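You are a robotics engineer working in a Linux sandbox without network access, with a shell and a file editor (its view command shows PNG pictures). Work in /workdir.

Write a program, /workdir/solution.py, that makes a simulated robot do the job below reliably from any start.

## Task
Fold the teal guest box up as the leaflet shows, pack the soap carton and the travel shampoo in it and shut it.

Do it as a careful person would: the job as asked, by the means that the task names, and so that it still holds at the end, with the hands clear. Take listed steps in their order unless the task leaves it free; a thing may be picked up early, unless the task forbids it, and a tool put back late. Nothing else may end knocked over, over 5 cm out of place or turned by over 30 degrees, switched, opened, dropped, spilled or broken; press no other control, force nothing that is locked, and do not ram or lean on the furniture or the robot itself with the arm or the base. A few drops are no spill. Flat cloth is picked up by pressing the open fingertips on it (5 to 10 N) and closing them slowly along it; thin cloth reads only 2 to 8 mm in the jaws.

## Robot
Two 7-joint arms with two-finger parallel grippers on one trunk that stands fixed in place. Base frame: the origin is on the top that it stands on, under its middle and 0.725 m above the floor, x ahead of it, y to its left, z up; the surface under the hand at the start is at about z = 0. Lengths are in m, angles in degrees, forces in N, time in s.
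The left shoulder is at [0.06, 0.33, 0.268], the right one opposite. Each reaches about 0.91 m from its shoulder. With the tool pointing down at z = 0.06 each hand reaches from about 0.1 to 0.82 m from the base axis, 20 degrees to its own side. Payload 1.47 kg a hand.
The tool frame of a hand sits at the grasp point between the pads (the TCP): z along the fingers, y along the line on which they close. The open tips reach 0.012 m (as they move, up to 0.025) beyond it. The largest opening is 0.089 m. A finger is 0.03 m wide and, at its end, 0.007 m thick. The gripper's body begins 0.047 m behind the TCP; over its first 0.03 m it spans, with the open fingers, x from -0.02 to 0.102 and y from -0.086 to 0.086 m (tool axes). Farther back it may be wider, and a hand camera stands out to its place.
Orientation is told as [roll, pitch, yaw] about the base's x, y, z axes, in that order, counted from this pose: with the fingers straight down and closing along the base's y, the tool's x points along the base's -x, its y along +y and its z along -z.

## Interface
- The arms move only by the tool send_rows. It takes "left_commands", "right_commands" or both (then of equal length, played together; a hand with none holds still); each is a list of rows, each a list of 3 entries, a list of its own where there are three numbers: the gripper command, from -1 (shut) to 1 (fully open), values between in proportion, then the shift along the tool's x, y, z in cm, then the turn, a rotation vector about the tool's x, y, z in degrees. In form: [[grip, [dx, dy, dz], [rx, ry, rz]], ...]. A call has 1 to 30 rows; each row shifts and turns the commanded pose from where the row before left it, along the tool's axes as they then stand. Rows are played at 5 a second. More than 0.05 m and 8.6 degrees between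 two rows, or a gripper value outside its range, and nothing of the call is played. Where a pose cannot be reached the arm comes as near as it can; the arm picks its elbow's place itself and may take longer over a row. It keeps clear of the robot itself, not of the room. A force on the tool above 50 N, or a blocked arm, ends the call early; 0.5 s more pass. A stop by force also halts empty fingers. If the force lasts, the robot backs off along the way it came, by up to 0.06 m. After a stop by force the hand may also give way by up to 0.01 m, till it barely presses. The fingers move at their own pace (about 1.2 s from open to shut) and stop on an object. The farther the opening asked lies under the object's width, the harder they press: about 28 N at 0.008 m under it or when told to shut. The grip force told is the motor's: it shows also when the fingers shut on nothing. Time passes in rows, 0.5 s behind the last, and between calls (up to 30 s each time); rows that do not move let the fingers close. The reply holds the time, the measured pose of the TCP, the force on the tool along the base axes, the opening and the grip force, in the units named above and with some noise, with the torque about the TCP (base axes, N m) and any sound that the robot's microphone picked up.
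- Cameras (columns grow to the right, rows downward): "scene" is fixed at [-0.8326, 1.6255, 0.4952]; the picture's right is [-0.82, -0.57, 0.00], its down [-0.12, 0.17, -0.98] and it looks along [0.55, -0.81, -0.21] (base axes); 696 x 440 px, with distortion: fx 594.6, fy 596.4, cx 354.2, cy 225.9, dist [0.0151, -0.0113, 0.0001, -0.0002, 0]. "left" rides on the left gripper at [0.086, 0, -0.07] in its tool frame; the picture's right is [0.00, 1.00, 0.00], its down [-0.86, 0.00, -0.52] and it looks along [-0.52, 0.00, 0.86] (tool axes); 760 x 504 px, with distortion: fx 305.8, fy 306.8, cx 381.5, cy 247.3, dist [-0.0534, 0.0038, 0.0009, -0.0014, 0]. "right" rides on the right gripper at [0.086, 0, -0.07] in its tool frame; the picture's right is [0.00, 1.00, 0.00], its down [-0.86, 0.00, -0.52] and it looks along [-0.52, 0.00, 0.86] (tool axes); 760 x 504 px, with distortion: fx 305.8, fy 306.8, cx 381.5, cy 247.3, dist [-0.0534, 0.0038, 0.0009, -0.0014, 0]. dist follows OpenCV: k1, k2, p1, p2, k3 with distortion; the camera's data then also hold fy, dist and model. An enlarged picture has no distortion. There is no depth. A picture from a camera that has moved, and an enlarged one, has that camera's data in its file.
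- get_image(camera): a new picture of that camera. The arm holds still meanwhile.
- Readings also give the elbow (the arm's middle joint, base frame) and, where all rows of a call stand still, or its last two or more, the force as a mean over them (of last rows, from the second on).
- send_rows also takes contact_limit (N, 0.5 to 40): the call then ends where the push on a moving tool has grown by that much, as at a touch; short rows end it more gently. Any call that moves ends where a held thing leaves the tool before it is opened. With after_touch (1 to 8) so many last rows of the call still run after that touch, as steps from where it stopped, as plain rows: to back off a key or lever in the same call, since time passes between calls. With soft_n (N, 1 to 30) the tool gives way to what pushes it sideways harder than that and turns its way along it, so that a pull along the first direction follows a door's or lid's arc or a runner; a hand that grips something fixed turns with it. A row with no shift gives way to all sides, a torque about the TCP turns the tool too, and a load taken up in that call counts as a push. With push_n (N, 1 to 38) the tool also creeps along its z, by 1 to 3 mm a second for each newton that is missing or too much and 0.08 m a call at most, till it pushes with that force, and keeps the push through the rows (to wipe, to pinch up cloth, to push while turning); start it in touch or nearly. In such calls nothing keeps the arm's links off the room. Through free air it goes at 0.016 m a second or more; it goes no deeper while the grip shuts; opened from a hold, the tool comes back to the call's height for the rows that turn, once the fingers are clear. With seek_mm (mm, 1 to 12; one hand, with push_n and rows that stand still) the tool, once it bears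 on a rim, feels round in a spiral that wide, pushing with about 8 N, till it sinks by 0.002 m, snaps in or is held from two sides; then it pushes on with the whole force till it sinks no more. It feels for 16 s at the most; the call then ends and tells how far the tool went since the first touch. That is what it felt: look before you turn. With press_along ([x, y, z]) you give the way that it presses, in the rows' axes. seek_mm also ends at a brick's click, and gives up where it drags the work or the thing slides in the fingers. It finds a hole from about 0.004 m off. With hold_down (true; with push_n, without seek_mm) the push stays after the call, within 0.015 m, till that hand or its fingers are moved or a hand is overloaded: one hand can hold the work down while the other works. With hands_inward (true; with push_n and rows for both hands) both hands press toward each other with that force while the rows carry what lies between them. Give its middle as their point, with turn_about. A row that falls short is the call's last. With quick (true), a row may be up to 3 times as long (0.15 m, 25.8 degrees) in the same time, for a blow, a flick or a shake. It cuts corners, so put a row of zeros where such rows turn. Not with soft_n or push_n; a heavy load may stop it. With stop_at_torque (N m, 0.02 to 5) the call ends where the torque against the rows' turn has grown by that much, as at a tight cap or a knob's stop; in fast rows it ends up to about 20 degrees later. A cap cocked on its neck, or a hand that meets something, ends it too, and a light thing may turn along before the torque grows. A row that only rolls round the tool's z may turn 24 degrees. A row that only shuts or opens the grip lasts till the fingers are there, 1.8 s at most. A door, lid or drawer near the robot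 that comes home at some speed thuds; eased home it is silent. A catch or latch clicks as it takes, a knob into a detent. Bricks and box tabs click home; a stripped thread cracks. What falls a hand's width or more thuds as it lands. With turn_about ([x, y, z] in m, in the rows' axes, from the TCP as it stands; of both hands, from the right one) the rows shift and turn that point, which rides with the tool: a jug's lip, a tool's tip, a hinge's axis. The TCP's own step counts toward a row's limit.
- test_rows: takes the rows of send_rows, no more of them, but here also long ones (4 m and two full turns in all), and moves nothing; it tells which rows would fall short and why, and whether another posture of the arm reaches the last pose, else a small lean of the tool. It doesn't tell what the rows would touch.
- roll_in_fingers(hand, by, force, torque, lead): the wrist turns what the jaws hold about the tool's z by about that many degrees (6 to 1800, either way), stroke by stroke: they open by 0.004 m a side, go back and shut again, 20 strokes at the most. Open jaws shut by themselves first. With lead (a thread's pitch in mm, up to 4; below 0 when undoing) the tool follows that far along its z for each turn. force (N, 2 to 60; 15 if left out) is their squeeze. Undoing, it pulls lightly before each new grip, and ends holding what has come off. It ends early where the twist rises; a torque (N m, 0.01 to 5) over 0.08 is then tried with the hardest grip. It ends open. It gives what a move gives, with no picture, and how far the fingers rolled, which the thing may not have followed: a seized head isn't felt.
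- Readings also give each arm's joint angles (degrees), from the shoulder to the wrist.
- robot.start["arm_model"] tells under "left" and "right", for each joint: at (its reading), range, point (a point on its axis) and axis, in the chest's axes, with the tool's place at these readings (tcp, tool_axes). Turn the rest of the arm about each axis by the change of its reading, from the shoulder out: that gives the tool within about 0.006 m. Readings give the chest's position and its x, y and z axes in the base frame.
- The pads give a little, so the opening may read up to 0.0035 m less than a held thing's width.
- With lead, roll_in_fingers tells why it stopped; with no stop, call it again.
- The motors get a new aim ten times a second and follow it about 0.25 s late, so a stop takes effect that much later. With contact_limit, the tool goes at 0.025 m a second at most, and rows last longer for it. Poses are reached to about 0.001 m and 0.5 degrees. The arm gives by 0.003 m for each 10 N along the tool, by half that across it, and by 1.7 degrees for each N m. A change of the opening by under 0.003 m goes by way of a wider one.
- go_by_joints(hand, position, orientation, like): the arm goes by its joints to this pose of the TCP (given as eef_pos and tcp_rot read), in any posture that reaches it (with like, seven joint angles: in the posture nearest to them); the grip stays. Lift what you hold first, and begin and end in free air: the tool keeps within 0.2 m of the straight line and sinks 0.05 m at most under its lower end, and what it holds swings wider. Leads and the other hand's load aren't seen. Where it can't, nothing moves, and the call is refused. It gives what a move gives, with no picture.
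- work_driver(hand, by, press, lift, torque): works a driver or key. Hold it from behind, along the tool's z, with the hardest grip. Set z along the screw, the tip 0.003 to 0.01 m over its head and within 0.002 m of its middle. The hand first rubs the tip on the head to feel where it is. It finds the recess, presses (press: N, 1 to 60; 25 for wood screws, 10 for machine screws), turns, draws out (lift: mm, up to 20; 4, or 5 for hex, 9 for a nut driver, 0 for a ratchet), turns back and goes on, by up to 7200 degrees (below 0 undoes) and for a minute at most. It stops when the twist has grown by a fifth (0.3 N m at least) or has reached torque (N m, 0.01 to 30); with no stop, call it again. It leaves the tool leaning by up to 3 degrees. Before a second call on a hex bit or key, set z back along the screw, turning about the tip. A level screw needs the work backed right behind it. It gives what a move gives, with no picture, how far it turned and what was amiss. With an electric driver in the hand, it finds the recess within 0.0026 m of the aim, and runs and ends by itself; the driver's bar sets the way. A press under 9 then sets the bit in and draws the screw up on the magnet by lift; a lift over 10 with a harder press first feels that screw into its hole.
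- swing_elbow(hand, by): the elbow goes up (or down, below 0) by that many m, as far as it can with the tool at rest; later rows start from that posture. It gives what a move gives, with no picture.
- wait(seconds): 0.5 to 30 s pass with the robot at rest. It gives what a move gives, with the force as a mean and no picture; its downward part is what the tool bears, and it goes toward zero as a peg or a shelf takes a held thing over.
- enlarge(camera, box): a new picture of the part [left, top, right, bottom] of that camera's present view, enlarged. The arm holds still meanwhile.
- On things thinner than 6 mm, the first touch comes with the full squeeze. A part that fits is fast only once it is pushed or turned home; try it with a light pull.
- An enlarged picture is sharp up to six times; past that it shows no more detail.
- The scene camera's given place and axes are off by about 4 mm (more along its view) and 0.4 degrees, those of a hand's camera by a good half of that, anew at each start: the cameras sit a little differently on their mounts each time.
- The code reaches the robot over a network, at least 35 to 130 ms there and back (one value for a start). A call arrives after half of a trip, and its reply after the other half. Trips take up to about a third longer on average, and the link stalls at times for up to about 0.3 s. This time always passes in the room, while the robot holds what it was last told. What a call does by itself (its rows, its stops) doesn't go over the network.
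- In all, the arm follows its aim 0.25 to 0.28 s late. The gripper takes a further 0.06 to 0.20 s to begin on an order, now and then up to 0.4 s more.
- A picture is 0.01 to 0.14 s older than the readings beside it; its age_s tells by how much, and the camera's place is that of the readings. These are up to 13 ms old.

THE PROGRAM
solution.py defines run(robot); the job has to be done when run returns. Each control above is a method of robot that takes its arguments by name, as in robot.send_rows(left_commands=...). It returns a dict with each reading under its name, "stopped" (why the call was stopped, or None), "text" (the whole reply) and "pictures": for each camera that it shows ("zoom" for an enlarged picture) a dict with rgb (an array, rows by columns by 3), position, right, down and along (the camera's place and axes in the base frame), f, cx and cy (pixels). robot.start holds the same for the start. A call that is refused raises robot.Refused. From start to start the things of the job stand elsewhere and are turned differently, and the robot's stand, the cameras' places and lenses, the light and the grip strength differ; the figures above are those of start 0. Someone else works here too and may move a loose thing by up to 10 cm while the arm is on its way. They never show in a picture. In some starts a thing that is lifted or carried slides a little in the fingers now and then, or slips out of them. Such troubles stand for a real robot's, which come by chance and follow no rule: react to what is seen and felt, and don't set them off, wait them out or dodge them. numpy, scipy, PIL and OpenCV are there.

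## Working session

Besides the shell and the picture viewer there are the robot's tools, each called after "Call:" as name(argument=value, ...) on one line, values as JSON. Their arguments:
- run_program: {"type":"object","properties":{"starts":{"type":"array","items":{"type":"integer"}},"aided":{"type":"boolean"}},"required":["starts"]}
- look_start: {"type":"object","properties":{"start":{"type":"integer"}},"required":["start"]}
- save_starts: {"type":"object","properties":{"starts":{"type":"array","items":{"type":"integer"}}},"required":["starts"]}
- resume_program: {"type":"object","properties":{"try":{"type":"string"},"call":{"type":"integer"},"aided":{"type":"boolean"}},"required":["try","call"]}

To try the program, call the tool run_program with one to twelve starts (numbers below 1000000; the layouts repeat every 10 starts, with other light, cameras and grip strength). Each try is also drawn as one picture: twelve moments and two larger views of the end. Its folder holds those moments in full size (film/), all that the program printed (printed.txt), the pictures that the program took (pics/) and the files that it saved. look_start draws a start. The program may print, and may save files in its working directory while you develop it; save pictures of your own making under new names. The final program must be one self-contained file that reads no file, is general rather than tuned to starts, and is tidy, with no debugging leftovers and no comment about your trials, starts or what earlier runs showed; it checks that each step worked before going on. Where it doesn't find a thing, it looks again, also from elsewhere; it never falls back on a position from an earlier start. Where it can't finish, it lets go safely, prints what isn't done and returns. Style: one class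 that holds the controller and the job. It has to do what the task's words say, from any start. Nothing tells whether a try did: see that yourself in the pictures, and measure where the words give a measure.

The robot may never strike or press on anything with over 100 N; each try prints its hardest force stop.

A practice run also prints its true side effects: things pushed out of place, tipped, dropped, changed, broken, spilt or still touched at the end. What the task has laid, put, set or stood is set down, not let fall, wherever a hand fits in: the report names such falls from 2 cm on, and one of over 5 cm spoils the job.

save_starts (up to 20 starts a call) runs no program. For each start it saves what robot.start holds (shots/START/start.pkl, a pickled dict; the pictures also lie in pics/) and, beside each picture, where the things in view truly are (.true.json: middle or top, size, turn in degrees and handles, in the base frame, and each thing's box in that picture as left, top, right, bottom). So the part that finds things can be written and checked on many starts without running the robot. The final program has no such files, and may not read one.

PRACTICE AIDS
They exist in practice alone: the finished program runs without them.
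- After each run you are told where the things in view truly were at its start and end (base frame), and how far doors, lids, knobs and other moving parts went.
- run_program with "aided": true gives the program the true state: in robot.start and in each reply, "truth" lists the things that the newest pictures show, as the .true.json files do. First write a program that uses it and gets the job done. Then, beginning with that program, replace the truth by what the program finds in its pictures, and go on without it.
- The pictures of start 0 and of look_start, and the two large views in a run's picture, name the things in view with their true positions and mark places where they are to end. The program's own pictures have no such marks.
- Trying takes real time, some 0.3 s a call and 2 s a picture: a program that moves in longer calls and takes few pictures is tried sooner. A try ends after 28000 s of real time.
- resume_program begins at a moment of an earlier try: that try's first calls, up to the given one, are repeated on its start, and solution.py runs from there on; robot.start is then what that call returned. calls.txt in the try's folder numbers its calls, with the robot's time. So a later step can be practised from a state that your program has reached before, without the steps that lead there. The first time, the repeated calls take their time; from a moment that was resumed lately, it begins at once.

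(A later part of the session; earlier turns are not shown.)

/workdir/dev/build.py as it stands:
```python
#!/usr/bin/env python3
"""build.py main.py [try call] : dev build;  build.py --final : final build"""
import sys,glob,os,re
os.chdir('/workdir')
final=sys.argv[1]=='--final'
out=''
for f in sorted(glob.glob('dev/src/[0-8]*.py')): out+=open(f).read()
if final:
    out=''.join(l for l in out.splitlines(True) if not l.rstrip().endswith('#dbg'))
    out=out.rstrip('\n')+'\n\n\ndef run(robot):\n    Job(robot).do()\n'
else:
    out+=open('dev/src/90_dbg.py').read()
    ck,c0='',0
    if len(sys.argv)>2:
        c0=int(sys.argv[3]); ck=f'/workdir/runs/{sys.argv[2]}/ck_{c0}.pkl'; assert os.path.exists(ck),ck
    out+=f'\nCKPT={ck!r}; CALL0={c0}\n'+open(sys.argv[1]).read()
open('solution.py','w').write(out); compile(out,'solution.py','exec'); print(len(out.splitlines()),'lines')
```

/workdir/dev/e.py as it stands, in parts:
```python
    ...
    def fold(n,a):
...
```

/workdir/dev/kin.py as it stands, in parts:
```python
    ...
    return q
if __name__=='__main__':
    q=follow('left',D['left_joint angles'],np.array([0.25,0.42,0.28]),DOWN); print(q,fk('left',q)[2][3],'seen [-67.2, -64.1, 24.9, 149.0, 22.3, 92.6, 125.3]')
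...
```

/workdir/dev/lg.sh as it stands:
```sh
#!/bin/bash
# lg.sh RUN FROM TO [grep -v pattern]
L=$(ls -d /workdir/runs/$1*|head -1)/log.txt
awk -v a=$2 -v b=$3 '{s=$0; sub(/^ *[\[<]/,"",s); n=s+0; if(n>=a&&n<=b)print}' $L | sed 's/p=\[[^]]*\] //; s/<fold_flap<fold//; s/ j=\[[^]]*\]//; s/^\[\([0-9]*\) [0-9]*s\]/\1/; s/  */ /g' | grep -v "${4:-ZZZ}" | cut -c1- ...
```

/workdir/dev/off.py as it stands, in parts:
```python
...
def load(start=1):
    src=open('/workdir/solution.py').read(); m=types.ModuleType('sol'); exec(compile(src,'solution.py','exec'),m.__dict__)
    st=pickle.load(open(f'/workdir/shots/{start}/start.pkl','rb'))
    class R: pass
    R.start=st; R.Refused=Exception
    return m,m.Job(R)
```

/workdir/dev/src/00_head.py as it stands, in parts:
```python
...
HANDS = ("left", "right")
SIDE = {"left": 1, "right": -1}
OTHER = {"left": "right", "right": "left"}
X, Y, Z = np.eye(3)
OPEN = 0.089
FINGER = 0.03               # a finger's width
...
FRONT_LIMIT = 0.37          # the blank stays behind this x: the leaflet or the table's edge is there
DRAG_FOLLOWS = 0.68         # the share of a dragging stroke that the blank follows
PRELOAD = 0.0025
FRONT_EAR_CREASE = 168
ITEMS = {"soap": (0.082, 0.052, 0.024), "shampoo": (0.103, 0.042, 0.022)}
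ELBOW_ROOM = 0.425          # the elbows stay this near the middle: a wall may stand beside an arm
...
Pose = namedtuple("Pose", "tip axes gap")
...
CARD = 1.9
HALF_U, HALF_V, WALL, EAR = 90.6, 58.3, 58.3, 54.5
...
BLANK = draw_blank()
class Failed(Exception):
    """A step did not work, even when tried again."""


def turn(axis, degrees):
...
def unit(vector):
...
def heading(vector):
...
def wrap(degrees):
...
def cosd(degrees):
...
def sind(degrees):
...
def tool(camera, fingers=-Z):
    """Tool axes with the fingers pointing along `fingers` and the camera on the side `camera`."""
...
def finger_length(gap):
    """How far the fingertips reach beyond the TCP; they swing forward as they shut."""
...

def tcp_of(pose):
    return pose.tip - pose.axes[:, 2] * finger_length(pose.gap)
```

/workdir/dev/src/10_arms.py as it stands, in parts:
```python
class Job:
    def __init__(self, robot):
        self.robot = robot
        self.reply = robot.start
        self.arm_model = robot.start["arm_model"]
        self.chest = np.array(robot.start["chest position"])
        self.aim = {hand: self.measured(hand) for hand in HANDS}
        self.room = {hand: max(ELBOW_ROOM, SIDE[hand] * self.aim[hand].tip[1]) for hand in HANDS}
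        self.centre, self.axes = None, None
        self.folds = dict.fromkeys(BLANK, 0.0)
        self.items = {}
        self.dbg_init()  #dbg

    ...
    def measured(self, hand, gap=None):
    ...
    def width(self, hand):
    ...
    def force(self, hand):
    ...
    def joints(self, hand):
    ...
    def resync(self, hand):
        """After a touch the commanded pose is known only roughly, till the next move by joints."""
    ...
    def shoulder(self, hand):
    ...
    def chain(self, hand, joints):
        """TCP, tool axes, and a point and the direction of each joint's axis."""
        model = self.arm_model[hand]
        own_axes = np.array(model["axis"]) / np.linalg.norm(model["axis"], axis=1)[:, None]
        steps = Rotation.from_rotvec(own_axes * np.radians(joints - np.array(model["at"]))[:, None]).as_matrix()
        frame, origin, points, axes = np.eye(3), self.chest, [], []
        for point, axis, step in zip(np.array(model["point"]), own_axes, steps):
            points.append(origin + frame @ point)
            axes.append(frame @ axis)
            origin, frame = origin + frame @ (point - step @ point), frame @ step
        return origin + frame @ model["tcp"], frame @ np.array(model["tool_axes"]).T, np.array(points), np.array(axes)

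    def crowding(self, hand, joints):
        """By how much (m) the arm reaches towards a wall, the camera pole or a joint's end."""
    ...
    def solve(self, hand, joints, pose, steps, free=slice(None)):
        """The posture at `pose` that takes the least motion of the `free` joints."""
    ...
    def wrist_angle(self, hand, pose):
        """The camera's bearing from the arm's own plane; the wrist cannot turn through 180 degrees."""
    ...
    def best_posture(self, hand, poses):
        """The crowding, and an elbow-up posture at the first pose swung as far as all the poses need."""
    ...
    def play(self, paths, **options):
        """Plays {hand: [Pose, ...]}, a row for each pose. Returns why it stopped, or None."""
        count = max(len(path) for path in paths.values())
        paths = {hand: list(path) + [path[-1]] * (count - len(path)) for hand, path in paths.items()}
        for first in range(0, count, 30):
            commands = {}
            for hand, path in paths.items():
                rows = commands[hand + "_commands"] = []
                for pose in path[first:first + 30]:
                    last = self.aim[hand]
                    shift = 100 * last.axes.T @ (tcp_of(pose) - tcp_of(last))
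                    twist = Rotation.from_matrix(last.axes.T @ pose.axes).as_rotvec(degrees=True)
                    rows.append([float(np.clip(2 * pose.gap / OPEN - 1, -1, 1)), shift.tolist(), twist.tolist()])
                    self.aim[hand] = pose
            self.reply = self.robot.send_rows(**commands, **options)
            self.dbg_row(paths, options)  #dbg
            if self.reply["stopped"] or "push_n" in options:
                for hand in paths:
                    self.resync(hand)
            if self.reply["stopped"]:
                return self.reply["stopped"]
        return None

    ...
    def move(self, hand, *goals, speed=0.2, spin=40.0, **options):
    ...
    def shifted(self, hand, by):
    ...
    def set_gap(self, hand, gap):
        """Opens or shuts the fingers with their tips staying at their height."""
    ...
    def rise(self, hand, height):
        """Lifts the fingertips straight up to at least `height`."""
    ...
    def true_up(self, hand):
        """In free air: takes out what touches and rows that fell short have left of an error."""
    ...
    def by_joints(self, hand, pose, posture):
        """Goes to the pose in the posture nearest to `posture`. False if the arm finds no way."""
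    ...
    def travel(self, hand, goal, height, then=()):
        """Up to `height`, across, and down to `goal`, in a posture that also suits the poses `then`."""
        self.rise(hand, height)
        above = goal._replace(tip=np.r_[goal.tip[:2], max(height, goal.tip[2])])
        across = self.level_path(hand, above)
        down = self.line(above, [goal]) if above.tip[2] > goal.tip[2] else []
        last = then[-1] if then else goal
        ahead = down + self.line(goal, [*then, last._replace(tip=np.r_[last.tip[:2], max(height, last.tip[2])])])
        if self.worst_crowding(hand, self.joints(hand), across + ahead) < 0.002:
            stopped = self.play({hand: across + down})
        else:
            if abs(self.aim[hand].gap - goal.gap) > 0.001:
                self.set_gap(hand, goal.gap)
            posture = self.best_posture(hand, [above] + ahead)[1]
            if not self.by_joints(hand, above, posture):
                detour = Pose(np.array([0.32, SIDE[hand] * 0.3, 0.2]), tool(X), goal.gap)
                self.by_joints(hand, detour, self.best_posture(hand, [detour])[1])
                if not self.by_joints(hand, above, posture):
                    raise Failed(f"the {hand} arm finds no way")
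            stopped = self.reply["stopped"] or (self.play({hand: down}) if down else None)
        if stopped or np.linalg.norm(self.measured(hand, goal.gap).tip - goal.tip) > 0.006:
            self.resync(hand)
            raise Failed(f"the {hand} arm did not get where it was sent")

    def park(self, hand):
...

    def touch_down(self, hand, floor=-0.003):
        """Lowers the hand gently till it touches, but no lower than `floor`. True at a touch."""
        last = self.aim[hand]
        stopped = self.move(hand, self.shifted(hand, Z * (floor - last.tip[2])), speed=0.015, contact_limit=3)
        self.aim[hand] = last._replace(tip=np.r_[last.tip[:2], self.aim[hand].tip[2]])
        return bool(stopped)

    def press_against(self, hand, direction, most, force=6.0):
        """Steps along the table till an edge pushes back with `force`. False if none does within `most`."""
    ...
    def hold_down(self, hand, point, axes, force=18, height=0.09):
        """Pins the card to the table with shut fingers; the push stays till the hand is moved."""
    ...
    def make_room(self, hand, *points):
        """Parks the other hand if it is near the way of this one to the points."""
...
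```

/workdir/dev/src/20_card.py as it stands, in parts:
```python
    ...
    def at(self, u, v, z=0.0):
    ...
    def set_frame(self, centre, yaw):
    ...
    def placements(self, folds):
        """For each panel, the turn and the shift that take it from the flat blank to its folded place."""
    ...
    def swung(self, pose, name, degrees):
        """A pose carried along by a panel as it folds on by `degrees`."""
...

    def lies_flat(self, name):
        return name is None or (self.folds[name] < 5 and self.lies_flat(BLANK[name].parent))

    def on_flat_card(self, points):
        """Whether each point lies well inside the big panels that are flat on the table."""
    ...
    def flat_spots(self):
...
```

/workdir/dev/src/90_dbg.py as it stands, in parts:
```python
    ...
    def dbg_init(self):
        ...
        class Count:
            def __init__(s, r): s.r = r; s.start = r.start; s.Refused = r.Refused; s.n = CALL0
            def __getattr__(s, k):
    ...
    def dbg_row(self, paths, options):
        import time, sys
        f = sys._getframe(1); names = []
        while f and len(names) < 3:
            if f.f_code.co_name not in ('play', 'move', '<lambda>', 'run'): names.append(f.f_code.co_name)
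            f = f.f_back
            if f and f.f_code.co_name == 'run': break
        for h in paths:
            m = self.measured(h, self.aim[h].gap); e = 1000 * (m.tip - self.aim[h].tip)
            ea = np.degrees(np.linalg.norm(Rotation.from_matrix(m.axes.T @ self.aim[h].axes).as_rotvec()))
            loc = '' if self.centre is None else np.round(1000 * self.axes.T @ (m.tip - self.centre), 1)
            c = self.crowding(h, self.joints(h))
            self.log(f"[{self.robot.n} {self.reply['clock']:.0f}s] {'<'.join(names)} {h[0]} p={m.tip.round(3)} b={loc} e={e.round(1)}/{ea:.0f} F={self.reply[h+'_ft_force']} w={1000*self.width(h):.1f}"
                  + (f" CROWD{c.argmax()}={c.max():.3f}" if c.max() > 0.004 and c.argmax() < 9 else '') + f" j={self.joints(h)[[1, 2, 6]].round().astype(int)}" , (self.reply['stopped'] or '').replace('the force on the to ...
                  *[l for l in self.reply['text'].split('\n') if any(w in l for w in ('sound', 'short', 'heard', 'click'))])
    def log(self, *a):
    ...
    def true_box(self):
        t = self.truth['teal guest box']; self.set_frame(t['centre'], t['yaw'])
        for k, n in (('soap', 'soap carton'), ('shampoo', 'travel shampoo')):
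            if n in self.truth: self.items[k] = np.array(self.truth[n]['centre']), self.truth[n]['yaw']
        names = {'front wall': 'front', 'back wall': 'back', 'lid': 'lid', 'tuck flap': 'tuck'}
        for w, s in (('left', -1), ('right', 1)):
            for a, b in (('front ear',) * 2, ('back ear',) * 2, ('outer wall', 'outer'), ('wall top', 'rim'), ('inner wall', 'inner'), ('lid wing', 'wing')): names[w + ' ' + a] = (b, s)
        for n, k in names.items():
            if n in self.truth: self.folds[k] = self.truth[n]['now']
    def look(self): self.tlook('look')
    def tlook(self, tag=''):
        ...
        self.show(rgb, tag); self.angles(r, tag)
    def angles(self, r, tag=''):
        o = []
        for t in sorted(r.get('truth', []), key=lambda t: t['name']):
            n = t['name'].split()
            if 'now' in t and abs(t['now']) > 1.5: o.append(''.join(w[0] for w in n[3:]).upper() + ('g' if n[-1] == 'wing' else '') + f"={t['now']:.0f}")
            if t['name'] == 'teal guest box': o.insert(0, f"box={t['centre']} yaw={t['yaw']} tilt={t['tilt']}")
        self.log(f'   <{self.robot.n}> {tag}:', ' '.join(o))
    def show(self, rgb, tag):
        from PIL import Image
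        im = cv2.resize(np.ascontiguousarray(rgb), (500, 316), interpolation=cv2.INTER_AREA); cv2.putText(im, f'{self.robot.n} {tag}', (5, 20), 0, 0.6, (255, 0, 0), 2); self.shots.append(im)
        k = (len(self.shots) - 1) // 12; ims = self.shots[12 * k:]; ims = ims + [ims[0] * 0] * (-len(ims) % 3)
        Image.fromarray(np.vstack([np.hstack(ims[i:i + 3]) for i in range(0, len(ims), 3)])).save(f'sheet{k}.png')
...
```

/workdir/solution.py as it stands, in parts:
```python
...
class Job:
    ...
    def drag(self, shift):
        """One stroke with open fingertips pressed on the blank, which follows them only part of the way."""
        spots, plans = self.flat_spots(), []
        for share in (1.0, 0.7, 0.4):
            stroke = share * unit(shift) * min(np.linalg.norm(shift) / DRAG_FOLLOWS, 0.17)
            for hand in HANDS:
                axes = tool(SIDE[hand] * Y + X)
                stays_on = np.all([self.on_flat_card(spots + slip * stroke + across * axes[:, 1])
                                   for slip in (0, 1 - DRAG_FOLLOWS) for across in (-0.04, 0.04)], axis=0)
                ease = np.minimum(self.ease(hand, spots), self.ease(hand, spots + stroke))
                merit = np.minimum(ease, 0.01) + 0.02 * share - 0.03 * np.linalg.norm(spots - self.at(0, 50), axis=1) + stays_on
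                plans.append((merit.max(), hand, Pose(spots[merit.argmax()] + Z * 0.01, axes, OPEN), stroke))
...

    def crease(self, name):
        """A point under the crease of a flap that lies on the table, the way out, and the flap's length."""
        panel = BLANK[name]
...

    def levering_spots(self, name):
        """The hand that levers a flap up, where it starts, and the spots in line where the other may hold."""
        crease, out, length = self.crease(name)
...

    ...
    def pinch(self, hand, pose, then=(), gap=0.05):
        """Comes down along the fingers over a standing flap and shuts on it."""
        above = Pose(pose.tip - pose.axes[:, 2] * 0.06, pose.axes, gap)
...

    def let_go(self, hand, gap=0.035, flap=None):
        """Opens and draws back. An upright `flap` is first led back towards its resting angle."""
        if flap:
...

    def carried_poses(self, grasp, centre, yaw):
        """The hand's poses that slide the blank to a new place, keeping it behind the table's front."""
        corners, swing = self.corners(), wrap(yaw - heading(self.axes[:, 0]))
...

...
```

```bash
cd /workdir && python3 - <<'E'
import json,glob
f=glob.glob('shots/7/pics/*right*.true.json')[0]
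d=json.load(open(f))
print(type(d))
for t in (d if isinstance(d,list) else d.get('things',d)): print(json.dumps(t)[:330])
E
W=150 dev/lg.sh 033 14 100 "press_against\|true_up" | head -70
```

```text
<class 'dict'>
{"name": "teal guest box", "centre": [0.161, -0.031, 0.001], "size": [0.181, 0.117, 0.002], "yaw": 97.0, "tilt": 0, "foot_top_z": [0.0, 0.002], "box": [405, -33, 581, 22]}
{"name": "soap carton", "centre": [0.205, -0.251, 0.014], "size": [0.082, 0.052, 0.024], "yaw": 101.0, "tilt": 2, "foot_top_z": [0.0, 0.027], "box": [224, -32, 324, 28]}
{"name": "teal guest box inside", "top": [0.157, -0.031, 0.002], "size": [0.142, 0.091], "yaw": 97.0}
{"name": "travel shampoo", "centre": [0.242, 0.413, 0.011], "size": [0.103, 0.042, 0.022], "yaw": 156.0, "tilt": 0, "foot_top_z": [0.0, 0.022]}
{"name": "teal guest box left front ear", "centre": [0.26, -0.134, 0.001], "handles": [[0.258, -0.155, 0.001]], "moves": "turns", "axis": [-0.99, -0.11, 0.0], "pivot": [0.259, -0.109, 0.001], "now": -0.0, "shut_open": [90.0, 0.0], "box": [361, 18, 414, 75]}
{"name": "teal guest box right front ear", "centre": [0.233, 0.093, 0.001], "handles": [[0.227, 0.113, 0.001]], "moves": "turns", "axis": [0.99, 0.11, 0.0], "pivot": [0.238, 0.067, 0.001], "now": -0.0, "shut_open": [90.0, 0.0], "box": [563, -8, 625, 59]}
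{"name": "teal guest box front wall", "centre": [0.248, -0.021, 0.001], "moves": "turns", "axis": [0.11, -0.99, 0.0], "pivot": [0.219, -0.024, 0.001], "now": 0.0, "shut_open": [90.0, 0.0], "box": [410, -8, 578, 78]}
{"name": "teal guest box left wall top", "centre": [0.178, -0.181, 0.001], "moves": "turns", "axis": [-0.99, -0.11, 0.0], "pivot": [0.178, -0.179, 0.001], "now": -0.0, "shut_open": [90.0, 0.0], "box": [343, -33, 355, 21]}
{"name": "teal guest box left outer wall", "centre": [0.175, -0.15, 0.001], "moves": "turns", "axis": [-0.99, -0.11, 0.0], "pivot": [0.172, -0.121, 0.001], "now": 0.0, "shut_open": [90.0, 0.0], "box": [347, -33, 408, 24]}
{"name": "teal guest box left inner wall", "centre": [0.182, -0.212, 0.001], "handles": [[0.184, -0.232, 0.001]], "moves": "turns", "axis": [-0.99, -0.11, 0.0], "pivot": [0.179, -0.183, 0.001], "now": -0.0, "shut_open": [90.0, 0.0], "box": [297, -33, 351, 26]}
{"name": "teal guest box right inner wall", "centre": [0.14, 0.15, 0.001], "handles": [[0.138, 0.171, 0.001]], "moves": "turns", "axis": [0.99, 0.11, 0.0], "pivot": [0.144, 0.122, 0.001], "now": -0.0, "shut_open": [90.0, 0.0], "box": [632, -21, 685, -5]}
{"name": "teal guest box right wall top", "centre": [0.144, 0.119, 0.001], "moves": "turns", "axis": [0.99, 0.11, 0.0], "pivot": [0.144, 0.117, 0.001], "now": -0.0, "shut_open": [90.0, 0.0], "box": [627, -22, 636, -9]}
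{"name": "teal guest box right outer wall", "centre": [0.147, 0.088, 0.001], "moves": "turns", "axis": [0.99, 0.11, 0.0], "pivot": [0.151, 0.059, 0.001], "now": -0.0, "shut_open": [90.0, 0.0], "box": [574, -26, 633, 2]}
{"name": "teal guest box left back ear", "centre": [0.089, -0.154, 0.001], "handles": [[0.095, -0.174, 0.001]], "moves": "turns", "axis": [-0.99, -0.11, 0.0], "pivot": [0.084, -0.129, 0.001], "now": -0.0, "shut_open": [90.0, 0.0]}
14 set_gap<travel<fold_flap l b=[ 195.5 -207.6 329. ] e=[-0.5 0.7 0.1]/0 F=[0.7, 0.3, 0.4] w=0.0 CROWD0=0.120 
15 by_joints<travel<fold_flap l b=[ -20.6 -137.5 79.6] e=[-0.5 -0.7 -0.4]/0 F=[0.2, 0.3, 0.7] w=0.0 
16 travel l b=[ -19.9 -137.5 76.1] e=[-0.5 0. 0.1]/0 F=[-0.7, -1.0, -0.9] w=0.0 
17 set_gap<travel<hold_down r b=[-325.1 -70.9 100.4] e=[ 1. -0. 0.4]/0 F=[1.1, -0.1, -0.4] w=0.0 
18 by_joints<travel<hold_down r b=[-19.4 11.9 89.8] e=[-0.3 0.5 -0.2]/0 F=[0.1, -0.6, 1.2] w=0.0 
19 travel<hold_down<fold_flap r b=[-18. 11.8 8.1] e=[-0.3 1.9 0.1]/0 F=[-0.3, 0.3, -0.3] w=0.0 
20 touch_down<hold_down<fold_flap r b=[-19. 11.1 1.8] e=[0.5 1. 4.8]/0 F=[0.0, -0.1, 1.0] w=0.0 row 4 (right hand): touch
21 hold_down r b=[-19. 11. 1.4] e=[ 0.6 1.1 -0.4]/0 F=[-1.3, -5.2, 16.2] w=0.0 
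22 fold_flap<fold<front l b=[ -20.2 -135.3 7.9] e=[-2.6 -0.6 1.9]/0 F=[1.5, 0.7, 0.2] w=0.0 
23 touch_down l b=[ -19.6 -136.3 0. ] e=[-1.7 0.2 2. ]/0 F=[-0.1, -0.1, 0.2] w=0.0 row 3 (left hand): touch
30 fold_flap<fold<front l b=[-20.6 -99.9 49. ] e=[ 2.3 -0.4 2.2]/0 F=[3.8, 2.4, 3.6] w=0.0 
31 fold_flap<fold<front l b=[ -19.1 -143.5 40.5] e=[ 1.3 1.1 -0.6]/0 F=[-0.1, 0.5, -0.7] w=0.0 
 <33> levered: box=[0.161, -0.03, 0.001] yaw=96.0 tilt=0 FW=28
34 fold_flap<fold<front l b=[ -20. -138.8 6.5] e=[0.8 0.1 0.5]/0 F=[-0.2, -0.4, 0.9] w=0.0 
35 fold_flap<fold<front l b=[ 78.4 -44.7 20.8] e=[ 0.8 0.5 -0.2]/0 F=[2.4, 0.2, 1.6] w=0.0 
 <36> pushed: box=[0.161, -0.03, 0.001] yaw=97.0 tilt=0 FW=137
37 fold_flap<fold<front l b=[-19.6 -75.1 33.7] e=[2.3 0.7 0.6]/0 F=[0.8, 0.4, 0.1] w=0.0 
38 fold_flap<fold<front l b=[ -21.2 -138.7 76.2] e=[ 0.8 -1.2 0.2]/0 F=[0.6, -0.3, 0.3] w=0.0 
 <39> front: box=[0.161, -0.03, 0.001] yaw=97.0 tilt=0 FW=72
40 rise<front l b=[ -22. -138.1 78.9] e=[ 0.3 -0.9 -1.1]/0 F=[-0.1, 0.3, -0.1] w=0.0 
41 rise<front r b=[-23.6 11.1 76.4] e=[ 0.4 -3.6 -3.6]/0 F=[1.0, -0.6, -0.1] w=0.0 
43 rise<travel<park r b=[-21. 10.3 99.4] e=[ 0.9 -1. -0.6]/0 F=[0.4, -0.2, 0.2] w=0.0 
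44 by_joints<travel<park r b=[-234. -101.5 120.1] e=[0.3 0.1 0.1]/0 F=[0.2, -0.3, -0.5] w=0.0 
45 rise<travel<pinch l b=[ -21.4 -138.9 82.6] e=[ 1.1 -0.3 -2.2]/0 F=[-0.4, 0.8, 0.0] w=0.0 
47 travel<pinch<carry l b=[-55.8 -86.2 85.1] e=[ 1.1 -0.7 0.3]/0 F=[-0.5, -0.4, 0.1] w=59.4 
48 pinch<carry<front l b=[-54.4 -66.2 26.9] e=[-0.8 0.5 -0.8]/0 F=[0.3, 0.0, 0.2] w=59.4 
49 set_gap<pinch<carry l b=[-55.6 -67.6 28. ] e=[ 0.8 -0.5 0.3]/0 F=[0.3, 1.2, 2.1] w=2.0 
50 pinch<carry<front l b=[-54.3 -67.4 27.7] e=[ 0.4 0.8 -0.5]/0 F=[0.9, 0.1, 1.2] w=2.0 
 <51> pinched: box=[0.161, -0.03, 0.001] yaw=97.0 tilt=0 FW=72
52 carry<front l b=[ -22. -186.4 29.8] e=[ 0.4 0.9 -0.8]/0 F=[-0.3, -0.4, 0.1] w=2.0 
53 carry<front l b=[ -23.5 -185.8 29.7] e=[ 0. -0.7 0.1]/0 F=[-0.3, 0.1, 0.9] w=2.0 
54 let_go<front l b=[-54.7 -66.4 27.9] e=[-0.7 0.3 -0.4]/0 F=[1.2, 0.2, 1.9] w=2.0 
55 set_gap<let_go<front l b=[-55.3 -67.1 28.4] e=[ 0. -0.3 0.2]/0 F=[0.1, 0.1, 0.6] w=49.9 
56 let_go<front l b=[-53.4 -83.9 84.8] e=[-1.5 1.6 -0.6]/0 F=[0.4, -0.2, 0.4] w=49.9 
 <57> carried: box=[0.289, 0.025, 0.001] yaw=90.0 tilt=0 FW=72
58 rise<travel<park l b=[-53.9 -84.5 98.5] e=[-1.9 1.1 -1.5]/0 F=[0.0, 0.5, 0.1] w=49.9 
60 by_joints<travel<park l b=[225.6 -0.7 119.3] e=[-0.3 0.6 -0.7]/0 F=[0.5, 0.6, -1.0] w=49.9 
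61 travel<pinch<hold_front r b=[-58.9 -82.7 87.4] e=[-2.5 1.1 2.6]/0 F=[-0.3, 0.4, 0.1] w=49.9 
62 pinch<hold_front<ears r b=[-61.1 -66.2 28. ] e=[-0.7 -1.1 0.4]/0 F=[0.0, -0.4, -1.1] w=49.9 
63 set_gap<pinch<hold_front r b=[-60.4 -67.1 28.1] e=[ 0.2 -0.4 0.4]/0 F=[0.6, -0.2, -0.6] w=2.2 
64 pinch<hold_front<ears r b=[-60.4 -67.1 28.1] e=[ 0.2 -0.4 0.4]/0 F=[0.0, 0.0, -0.7] w=2.2 
65 hold_front<ears r b=[-60.9 -58.3 29.5] e=[ 0. -0.9 0.5]/0 F=[0.2, 0.9, 0.2] w=2.2 
66 travel<sweep_front_ear<ears l b=[111.1 -76.1 23. ] e=[-2. -0.9 3. ]/0 F=[-0.5, -0.1, 0.7] w=0.0 
67 sweep_front_ear<ears l b=[ 64.9 -39.5 19.5] e=[ 1. -0.2 -0.5]/0 F=[-0.7, 0.5, 0.4] w=0.0 
 <68> swept: box=[0.289, 0.025, 0.001] yaw=90.0 tilt=0 FW=90 RFE=171
69 sweep_front_ear<ears l b=[112.4 -37.7 19.9] e=[-0. -0.1 -0.1]/0 F=[-0.6, 0.3, -0.6] w=0.0 
70 sweep_front_ear<ears l b=[125.4 -37.6 20.1] e=[-0.1 -2.1 0.1]/0 F=[0.3, -0.1, 0.2] w=0.0 
71 rise<sweep_front_ear<ears l b=[126.9 -37.6 80.9] e=[-0.1 -0.6 0.9]/0 F=[0.5, 0.8, -0.1] w=0.0 
72 let_go<ears r b=[-59.4 -66.9 28.1] e=[0. 0.6 0.4]/0 F=[0.1, 0.2, -0.2] w=2.2 
73 set_gap<let_go<ears r b=[-59.6 -67.1 28.5] e=[0.2 0.4 0.8]/0 F=[0.2, -0.5, 0.5] w=40.1 
74 let_go<ears r b=[-60.5 -83.3 83.5] e=[-1.9 -0.5 -1.3]/0 F=[-0.5, -0.6, 0.3] w=40.1 
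 <75> ear: box=[0.289, 0.026, 0.001] yaw=90.0 tilt=0 FW=72 RFE=93
76 rise<travel<park r b=[-62. -84.3 100.3] e=[-1. -1. 0.3]/0 F=[0.0, -0.6, 0.4] w=40.1 
77 travel<park<make_room r b=[-273.4 -0.2 118.8] e=[-0.8 2.6 -1.2]/0 F=[-0.2, 0.0, 0.2] w=40.1 
78 rise<travel<pinch l b=[126.4 -38.3 85.5] e=[ 0.6 -0.1 0.7]/0 F=[0.1, 0.4, 0.2] w=0.0 
79 set_gap<travel<pinch l b=[125.9 -37.7 84.8] e=[ 0. -0.6 0. ]/0 F=[0.3, -1.2, 0.0] w=49.7 
80 by_joints<travel<pinch l b=[ 60. -85.5 84.6] e=[ 0.3 0. -0.2]/0 F=[0.0, 0.0, -0.4] w=49.7 
81 pinch<hold_front<ears l b=[ 60.4 -66.9 29. ] e=[0.1 0.4 1.4]/0 F=[0.2, -1.2, -0.1] w=49.7 
82 set_gap<pinch<hold_front l b=[ 60.4 -67.7 28.4] e=[0.9 0.4 0.7]/0 F=[-0.3, -0.2, -0.2] w=2.0 
83 pinch<hold_front<ears l b=[ 60.4 -67.7 28.4] e=[0.9 0.4 0.7]/0 F=[-0.6, 0.8, -0.1] w=2.0 
84 hold_front<ears l b=[ 60.2 -58.7 29.6] e=[0.4 0.2 0.6]/0 F=[0.2, 1.2, 3.3] w=2.0 
86 set_gap<travel<sweep_front_ear r b=[-276.5 -1. 120.2] e=[-0. -0.5 0.2]/0 F=[-0.3, -0.4, -0.2] w=0.1 
87 by_joints<travel<sweep_front_ear r b=[-111.2 -78.1 79.9] e=[ 0. 0.8 -0.1]/0 F=[-0.5, -0.8, 0.8] w=0.1 
88 travel<sweep_front_ear<ears r b=[-113.1 -77.4 21.5] e=[-0.7 -1.1 1.5]/0 F=[-0.3, -0.2, 0.4] w=0.1 
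89 sweep_front_ear<ears r b=[-64.8 -38.8 20.3] e=[0.2 0.3 0.3]/0 F=[-0.3, -1.1, -0.7] w=0.1 
 <90> swept: box=[0.289, 0.026, 0.001] yaw=90.0 tilt=0 FW=90 LFE=170 RFE=93
91 sweep_front_ear<ears r b=[-112.7 -38.4 19.6] e=[ 0.7 -0.2 -0.4]/0 F=[-0.2, 0.2, 0.3] w=0.1 
92 sweep_front_ear<ears r b=[-127.9 -38.2 20.1] e=[ 0.5 -0.4 0.1]/0 F=[-0.4, 0.5, -0.5] w=0.1 
93 rise<sweep_front_ear<ears r b=[-128.9 -39.2 80.5] e=[ 1.5 -1.4 0.5]/0 F=[0.2, 0.0, -0.8] w=0.1 CROWD0=0.013 
95 let_go<ears l b=[ 60.8 -66.4 28.1] e=[-0.5 0.8 0.5]/0 F=[-1.8, 0.6, 3.4] w=2.0 
```

```bash
cd /workdir
cp -r dev/src dev/src_033 && df -h /workdir | tail -1 && python3 --version && python3 - <<'E'
import pickle
for s in range(10):
    st=pickle.load(open(f'/workdir/shots/{s}/start.pkl','rb'))
    print(s,st['left_eef_pos'],st['left_tcp_rot'],st['right_eef_pos'],st['right_tcp_rot'],list(st['pictures']))
print([k for k in st]); print({k:(v if k!='rgb' else v.shape) for k,v in st['pictures']['left'].items()})
E
python3 - <<'E'
import json,glob
for s in range(10):
    seen={}
    for f in glob.glob(f'/workdir/shots/{s}/pics/*.true.json'):
        d=json.load(open(f))
        for t in d.get('things',d):
            if 'teal guest box ' not in t['name']: seen[t['name']]=t
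    print(s,{k:(v.get('centre'),v.get('yaw')) for k,v in seen.items()})
E
```

```text
/dev/vda        252G  1.8G   80G   3% /
Python 3.13.15
0 [0.0684, 0.7306, 0.2872] [0.0, 0.0, 0.0] [0.4595, 0.0552, 0.2628] [0.0, 0.0, 0.0] ['scene', 'right', 'left']
1 [0.0684, 0.7304, 0.341] [0.0, 0.0, 0.0] [0.4564, 0.0767, 0.2725] [0.0, 0.0, 0.0] ['scene', 'right', 'left']
2 [0.0687, 0.7305, 0.3361] [0.0, 0.0, 0.0] [0.4558, 0.0806, 0.2344] [0.0, 0.0, -0.1] ['scene', 'right', 'left']
3 [0.4551, -0.0839, 0.3007] [0.0, 0.0, 0.0] [0.0681, -0.7302, 0.3409] [0.0, 0.0, 0.0] ['scene', 'right', 'left']
4 [0.1205, 0.7258, 0.3172] [0.0, 0.0, 0.0] [0.4593, -0.0571, 0.2415] [0.0, 0.0, 0.0] ['scene', 'right', 'left']
5 [0.3902, -0.032, 0.3094] [0.0, 0.0, 0.0] [0.068, -0.7304, 0.342] [0.0, 0.0, 0.0] ['scene', 'right', 'left']
6 [0.4619, -0.0266, 0.329] [0.0, 0.0, 0.0] [0.0683, -0.7302, 0.3342] [0.0, 0.0, 0.0] ['scene', 'right', 'left']
7 [0.3437, 0.1877, 0.341] [0.0, 0.0, 0.0] [0.364, -0.1449, 0.3347] [0.0, 0.0, -0.1] ['scene', 'right', 'left']
8 [0.3877, -0.055, 0.2781] [0.0, 0.0, 0.0] [0.0683, -0.7304, 0.3386] [0.0, 0.0, 0.0] ['scene', 'right', 'left']
9 [0.1864, 0.7101, 0.252] [0.0, 0.0, 0.0] [0.4538, 0.0904, 0.2373] [0.0, 0.0, 0.0] ['scene', 'right', 'left']
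['stopped', 'text', 'clock', 'left_eef_pos', 'left_tcp_rot', 'left_ft_force', 'left_ft_torque', 'left_gripper_width', 'left_gripper_force', 'left_joint angles', 'left_elbow', 'right_eef_pos', 'right_tcp_rot', 'right_ft_force', 'right_ft_torque', 'right_gripper_width', 'right_gripper_force', 'right_joint angles', 'right_elbow', 'chest position', 'chest axes', 'pictures', 'arm_model']
{'position': array([0.1015, 0.7099, 0.3226]), 'right': array([ 4.e-04,  1.e+00, -4.e-04]), 'down': array([ 8.552e-01, -1.000e-04,  5.182e-01]), 'along': array([ 5.182e-01, -6.000e-04, -8.552e-01]), 'f': 305.8, 'cx': 381.5, 'cy': 247.3, 'fy': 306.8, 'dist': array([-0.0534,  0.0038,  0.0009, -0.0014,  0.    ]), 'model': 'radial', 'age_s': 0.031, 'rgb': (504, 760, 3)}
0 {'teal guest box': ([0.079, 0.174, 0.001], -95.0), 'soap carton': ([0.087, 0.579, 0.012], -83.0), 'travel shampoo': ([0.196, -0.111, 0.011], 179.0), 'leaflet': ([0.484, 0.3, 0.133], -74.0)}
1 {'teal guest box': ([0.199, 0.208, 0.001], 73.0), 'soap carton': ([0.16, -0.071, 0.012], 161.0), 'travel shampoo': ([0.102, 0.669, 0.011], 112.0)}
2 {'teal guest box': ([0.145, 0.098, 0.001], 108.0), 'soap carton': ([0.165, -0.169, 0.012], -92.0), 'travel shampoo': ([0.163, 0.458, 0.011], -7.0)}
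3 {'teal guest box': ([0.128, -0.163, 0.001], -92.0), 'soap carton': ([0.096, 0.171, 0.012], 100.0), 'travel shampoo': ([0.166, -0.51, 0.011], -158.0), 'leaflet': ([0.517, -0.159, 0.133], -93.0)}
4 {'teal guest box': ([0.18, 0.03, 0.001], 27.0), 'soap carton': ([0.208, 0.438, 0.012], -126.0), 'leaflet': ([0.454, 0.299, 0.133], -80.0)}
5 {'teal guest box': ([0.153, -0.119, 0.001], -97.0), 'soap carton': ([0.199, -0.556, 0.012], -81.0), 'travel shampoo': ([0.109, 0.173, 0.011], 95.0)}
6 {'teal guest box': ([0.191, -0.068, 0.001], 137.0), 'soap carton': ([0.174, 0.212, 0.012], 38.0), 'travel shampoo': ([0.064, -0.527, 0.011], 125.0), 'leaflet': ([0.515, -0.14, 0.133], -94.0)}
7 {'teal guest box': ([0.161, -0.031, 0.001], 97.0), 'soap carton': ([0.205, -0.251, 0.014], 101.0), 'travel shampoo': ([0.242, 0.413, 0.011], 156.0)}
8 {'teal guest box': ([0.112, -0.145, 0.001], -95.0), 'soap carton': ([0.235, 0.243, 0.012], -8.0), 'travel shampoo': ([0.197, -0.367, 0.011], 52.0), 'leaflet': ([0.514, -0.021, 0.133], -83.0)}
9 {'teal guest box': ([0.213, 0.253, 0.001], 62.0), 'soap carton': ([0.031, -0.117, 0.012], -87.0), 'travel shampoo': ([0.007, 0.611, 0.011], 127.0)}
```

```bash
cd /workdir && python3 - <<'E'
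import re
def sub(f,a,b,n=1):
    p='dev/src/'+f; s=open(p).read(); assert a in s,(f,a); open(p,'w').write(s.replace(a,b,n))
sub('00_head.py','FRONT_EAR_CREASE = 168\n','''FLAT_WORK, FRONT_WORK, BOX_WORK = 0.19, 0.26, 0.29      # x of the box's middle at three stages of the job
# Card springs back: how far each kind of flap is creased, and the angles between which it has to rest then.
CREASES = {"front": (160, 81, 100), "front ear": (168, 80, 100), "back ear": (161, 83, 100),
           "inner": (176, 70, 105), "wing": (166, 84, 105)}
''')
sub('00_head.py','''def tcp_of(pose):
    return pose.tip - pose.axes[:, 2] * finger_length(pose.gap)
''','''def tcp_of(pose):
    return pose.tip - pose.axes[:, 2] * finger_length(pose.gap)


def kind(name):
    return name if isinstance(name, str) else name[0]


def springs_back_to(degrees):
    return 0.6 * (degrees - 12)
''')
sub('10_arms.py','''        self.centre, self.axes = None, None
''','''        self.work_y = 0.025 * np.sign(self.room["left"] - self.room["right"])
        self.centre, self.axes = None, None
''')
sub('10_arms.py','''            posture = self.best_posture(hand, [above] + ahead)[1]
            if not self.by_joints(hand, above, posture):
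                detour = Pose(np.array([0.32, SIDE[hand] * 0.3, 0.2]), tool(X), goal.gap)
''','''            posture = self.best_posture(hand, [above] + ahead)[1]
            if not self.by_joints(hand, above, posture):
                detour = Pose(np.array([0.29, SIDE[hand] * 0.3, max(0.2, height)]), tool(X), goal.gap)
''')
sub('20_card.py','''    def lies_flat(self, name):''','''    def on_panel(self, name, point, axes=np.eye(3), folds=None):
        """A pose given on the flat blank, where its panel takes it; `folds` overrides some angles."""
        frame, origin = self.placements({**self.folds, **(folds or {})})[name]
        return Pose(self.at(*(frame @ point + origin)), self.axes @ frame @ axes, 0.0)

    def lies_flat(self, name):''')
E
cat > dev/src/40_flat.py <<'E'
    # ------------------------------------------------------------------ creasing the flat blank

    def drag(self, shift):
        """One stroke with open fingertips pressed on the blank, which follows them only part of the way."""
        spots, plans = self.flat_spots(), []
        for share in (1.0, 0.7, 0.4):
            stroke = share * unit(shift) * min(np.linalg.norm(shift) / DRAG_FOLLOWS, 0.17)
            for hand in HANDS:
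                axes = tool(SIDE[hand] * Y + X)
                stays_on = np.all([self.on_flat_card(spots + slip * stroke + across * axes[:, 1])
                                   for slip in (0, 1 - DRAG_FOLLOWS) for across in (-0.04, 0.04)], axis=0)
                ease = np.minimum(self.ease(hand, spots), self.ease(hand, spots + stroke))
                off_middle = np.linalg.norm(spots - self.at(0, 50), axis=1)
                merit = np.minimum(ease, 0.01) + 0.02 * share - 0.03 * off_middle + stays_on
                plans.append((merit.max(), hand, Pose(spots[merit.argmax()] + Z * 0.01, axes, OPEN), stroke))
        _, hand, start, stroke = max(plans, key=lambda plan: plan[0])
        self.make_room(hand, start.tip, start.tip + stroke)
        self.travel(hand, lifted(start, 0.09), 0.08, then=[start, start._replace(tip=start.tip + stroke)])
        self.check_box(hand)
        self.move(hand, start)
        self.touch_down(hand)
        self.move(hand, self.shifted(hand, -Z * 0.005), self.shifted(hand, stroke - Z * 0.005), speed=0.025)
        self.centre = self.centre + DRAG_FOLLOWS * stroke
        self.rise(hand, 0.14)
        self.look(hand)

    def crease(self, name):
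        """A point under the crease of a flap that lies on the table, the way out, and the flap's length."""
        panel = BLANK[name]
        out = self.axes @ panel.out
        beside_notch = (-20 if out[1] > 0 else 20) * (name == "front")
        return (self.at(panel.crease[0] + beside_notch, panel.crease[1]), out,
                np.max((panel.outline - panel.crease) @ panel.out) / 1000)

    def levering_spots(self, name):
        """The hand that levers a flap up, where it starts, and the spots in line where the other may hold."""
        crease, out, length = self.crease(name)
        hand = "left" if out[1] > 0 else "right"
        return hand, crease + out * (length + FINGER / 2 + 0.006), crease - np.outer([0.15, 0.11, 0.07], out)

    def first_handle(self):
        """The flap that is easiest to raise as a handle, and the shift of the blank that this needs, if any."""
        steps = np.arange(-0.4, 0.401, 0.01)
        shifts = np.array([(x, y, 0.0) for x in steps for y in steps])
        lengths, plans = np.linalg.norm(shifts, axis=1), []
        front = self.centre[0] + (self.corners() @ self.axes.T)[:, 0].max()
        for name in ("front", ("back ear", 1), ("back ear", -1)):
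            if name == "front" and abs(wrap(heading(self.axes[:, 0]) - 90)) > 75:
                continue
            hand, start, held = self.levering_spots(name)
            ease = np.minimum.reduce([self.ease(hand, start + shifts), self.ease(hand, self.crease(name)[0] + shifts),
                                      self.ease(OTHER[hand], held[-1] + shifts),
                                      max(FRONT_LIMIT, front) - front - shifts[:, 0] + 0.01])
            merit = np.minimum(ease, 0.02) - 0.06 * lengths + 0.02 * (name == "front")
            near_enough = ease[lengths.argmin()] > min(ease[merit.argmax()] - 0.015, -0.003)
            plans.append((merit.max(), name, None if near_enough else shifts[merit.argmax()]))
        return max(plans, key=lambda plan: plan[0])[1:]

    def holding_spot(self, name):
        hand, _, held = self.levering_spots(name)
        held = held[self.on_flat_card(held)]
        return held[np.minimum(self.ease(OTHER[hand], held), 0.0).argmax()]

    def pusher_poses(self, name, places):
        """The pushing hand with its fingertips' inner edge at each (reach from the crease, height)."""
        crease, out, _ = self.crease(name)
        hand, start, _ = self.levering_spots(name)
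        along = np.cross(Z, out)
        away = along * np.sign(np.dot(along, start - self.shoulder(hand)))
        upright = turn(np.cross(Z, away), np.clip(-400 * self.ease(hand, start), 0, 12)) @ tool(out)
        holder, poses = np.dot(crease - self.holding_spot(name), out), []
        for reach, height in places:
            most = 28 if reach >= 0 else min(28, max(0, heading([-reach, height]) - 4))
            axes = turn(along, np.clip((0.13 - holder - reach - FINGER / 2) / 0.0017, 0, most)) @ upright
            poses.append(Pose(crease + out * reach + Z * height + axes[:, 0] * FINGER / 2, axes, 0.0))
        return poses

    def pushing_path(self, name, angle):
        """Where the pusher starts, and its way under a lifted flap and over with it to `angle`."""
        length = self.crease(name)[2]
        radius, half = length - 0.02, CARD / 2000
        angles = np.linspace(90, angle, 2 + int((angle - 90) / 10))
        poses = self.pusher_poses(name, [(length + 0.006, 0.006), (length * cosd(35), 0.012),
                                         (length * cosd(62), length * sind(62) - 0.009)]
                                  + [(radius * cosd(a) + half * sind(a), radius * sind(a) + half * (1 - cosd(a)))
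                                     for a in angles])
        if name == "front":
            aside = SIDE[self.levering_spots(name)[0]] * 0.098 * self.axes[:, 0]
            poses[4:] = [pose._replace(tip=pose.tip + aside) for pose in poses[4:]]
        return poses[0], poses[1:]

    def lever(self, hand, name):
        """Presses the fingertips against a flat flap's cut edge and swings it up by friction."""
        _, out, length = self.crease(name)
        self.touch_down(hand, floor=-0.002)
        if self.press_against(hand, -out, 0.022):
            radius = length - PRELOAD
            arc = self.pusher_poses(name, [(radius * cosd(a), radius * sind(a)) for a in np.r_[0:20:1.5, 20:65:3]])
            offset = self.aim[hand].tip - arc[0].tip
            self.play({hand: [pose._replace(tip=pose.tip + offset) for pose in arc[1:]]})
            self.move(hand, *self.pusher_poses(name, [(length * 0.8, length), (length + 0.01, length * 0.7)]), speed=0.1)
        self.rise(hand, 0.03)

    def fold_flap(self, name, angle):
        """Shut fingers lift a flap off the table, get under it and push it over; the other hand holds the blank."""
        hand, start, _ = self.levering_spots(name)
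        holder, length = OTHER[hand], self.crease(name)[2]
        outside, over = self.pushing_path(name, angle)
        self.make_room(hand, start)
        self.travel(hand, lifted(outside, 0.07), 0.07, then=[outside, *over])
        self.check_box(hand)
        outside, over = self.pushing_path(name, angle)
        if np.linalg.norm(self.aim[holder].tip - self.holding_spot(name)) > 0.01:
            self.hold_down(holder, self.holding_spot(name), tool(SIDE[holder] * Y))
        self.move(hand, outside)
        if self.folds[name] < 12:
            self.lever(hand, name)
            self.move(hand, outside, speed=0.1)
        if not self.move(hand, *over, over[-1], over[-1], speed=0.05):
            self.peek('pushed', holder)  #dbg
            self.move(hand, *over[-2:1:-1], speed=0.08)
        self.move(hand, *self.pusher_poses(name, [(length * 0.8, length * 0.8)]), lifted(outside, 0.07), speed=0.12)
        self.true_up(hand)
        self.folds[name] = springs_back_to(angle)
        self.look(hand)

    def crease_till_it_stays(self, name, fold):
        """Creases a flap with `fold(name, angle)`, a little farther each time, till it rests high enough."""
        angle, least, most = CREASES[kind(name)]

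        def once():
            nonlocal angle
            fold(name, angle)
            if least - 20 < self.folds[name] < least:
                angle = min(angle + (least + 4 - self.folds[name]) / 0.6, 178)

        self.repeat(once, lambda: self.folds[name] >= least, f"the {kind(name)} flap does not stay up", tries=5)

    def pinch(self, hand, pose, then=(), gap=0.05):
        """Comes down along the fingers over a standing flap and shuts on it."""
        above = Pose(pose.tip - pose.axes[:, 2] * 0.06, pose.axes, gap)
        self.travel(hand, above, max(0.08, above.tip[2]), then=[pose, *then])
        self.check_box(hand)
        self.move(hand, pose._replace(gap=gap), speed=0.1)
        self.grip_card(hand)

    def grip_card(self, hand):
        self.set_gap(hand, 0.0)
        if self.width(hand) < 0.0008:
            raise Failed("the fingers missed the card")
        if self.force(hand)[2] > 3:
            self.move(hand, self.shifted(hand, min(self.force(hand)[2] * 0.0003, 0.005) * Z))

    def let_go(self, hand, gap=0.035, flap=None):
        """Opens and draws back. An upright `flap` is first led back towards its resting angle."""
        if flap:
            self.move(hand, self.swung(self.aim[hand], flap, self.resting_lean(flap)), spin=25)
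        self.set_gap(hand, gap)
        self.move(hand, self.shifted(hand, -self.aim[hand].axes[:, 2] * 0.06), speed=0.12)

    def resting_lean(self, name):
        return np.clip(self.folds[name] - 90, -25, 0)

    def carried_poses(self, grasp, centre, yaw):
        """The hand's poses that slide the blank to a new place, keeping it behind the table's front."""
        corners, swing = self.corners(), wrap(yaw - heading(self.axes[:, 0]))
        tip, axes = self.axes.T @ (grasp.tip - self.centre), self.axes.T @ grasp.axes
        options = []
        for by in (swing, swing - 360 * np.sign(swing)):
            end = centre + turn(Z, yaw) @ tip
            poses = []
            for share in np.linspace(0, 1, 3 + int(abs(by) / 10))[1:]:
                frame = turn(Z, yaw - by * (1 - share))
                middle = (1 - share) * self.at(0, 70) + share * (centre + turn(Z, yaw) @ Y * 0.07)
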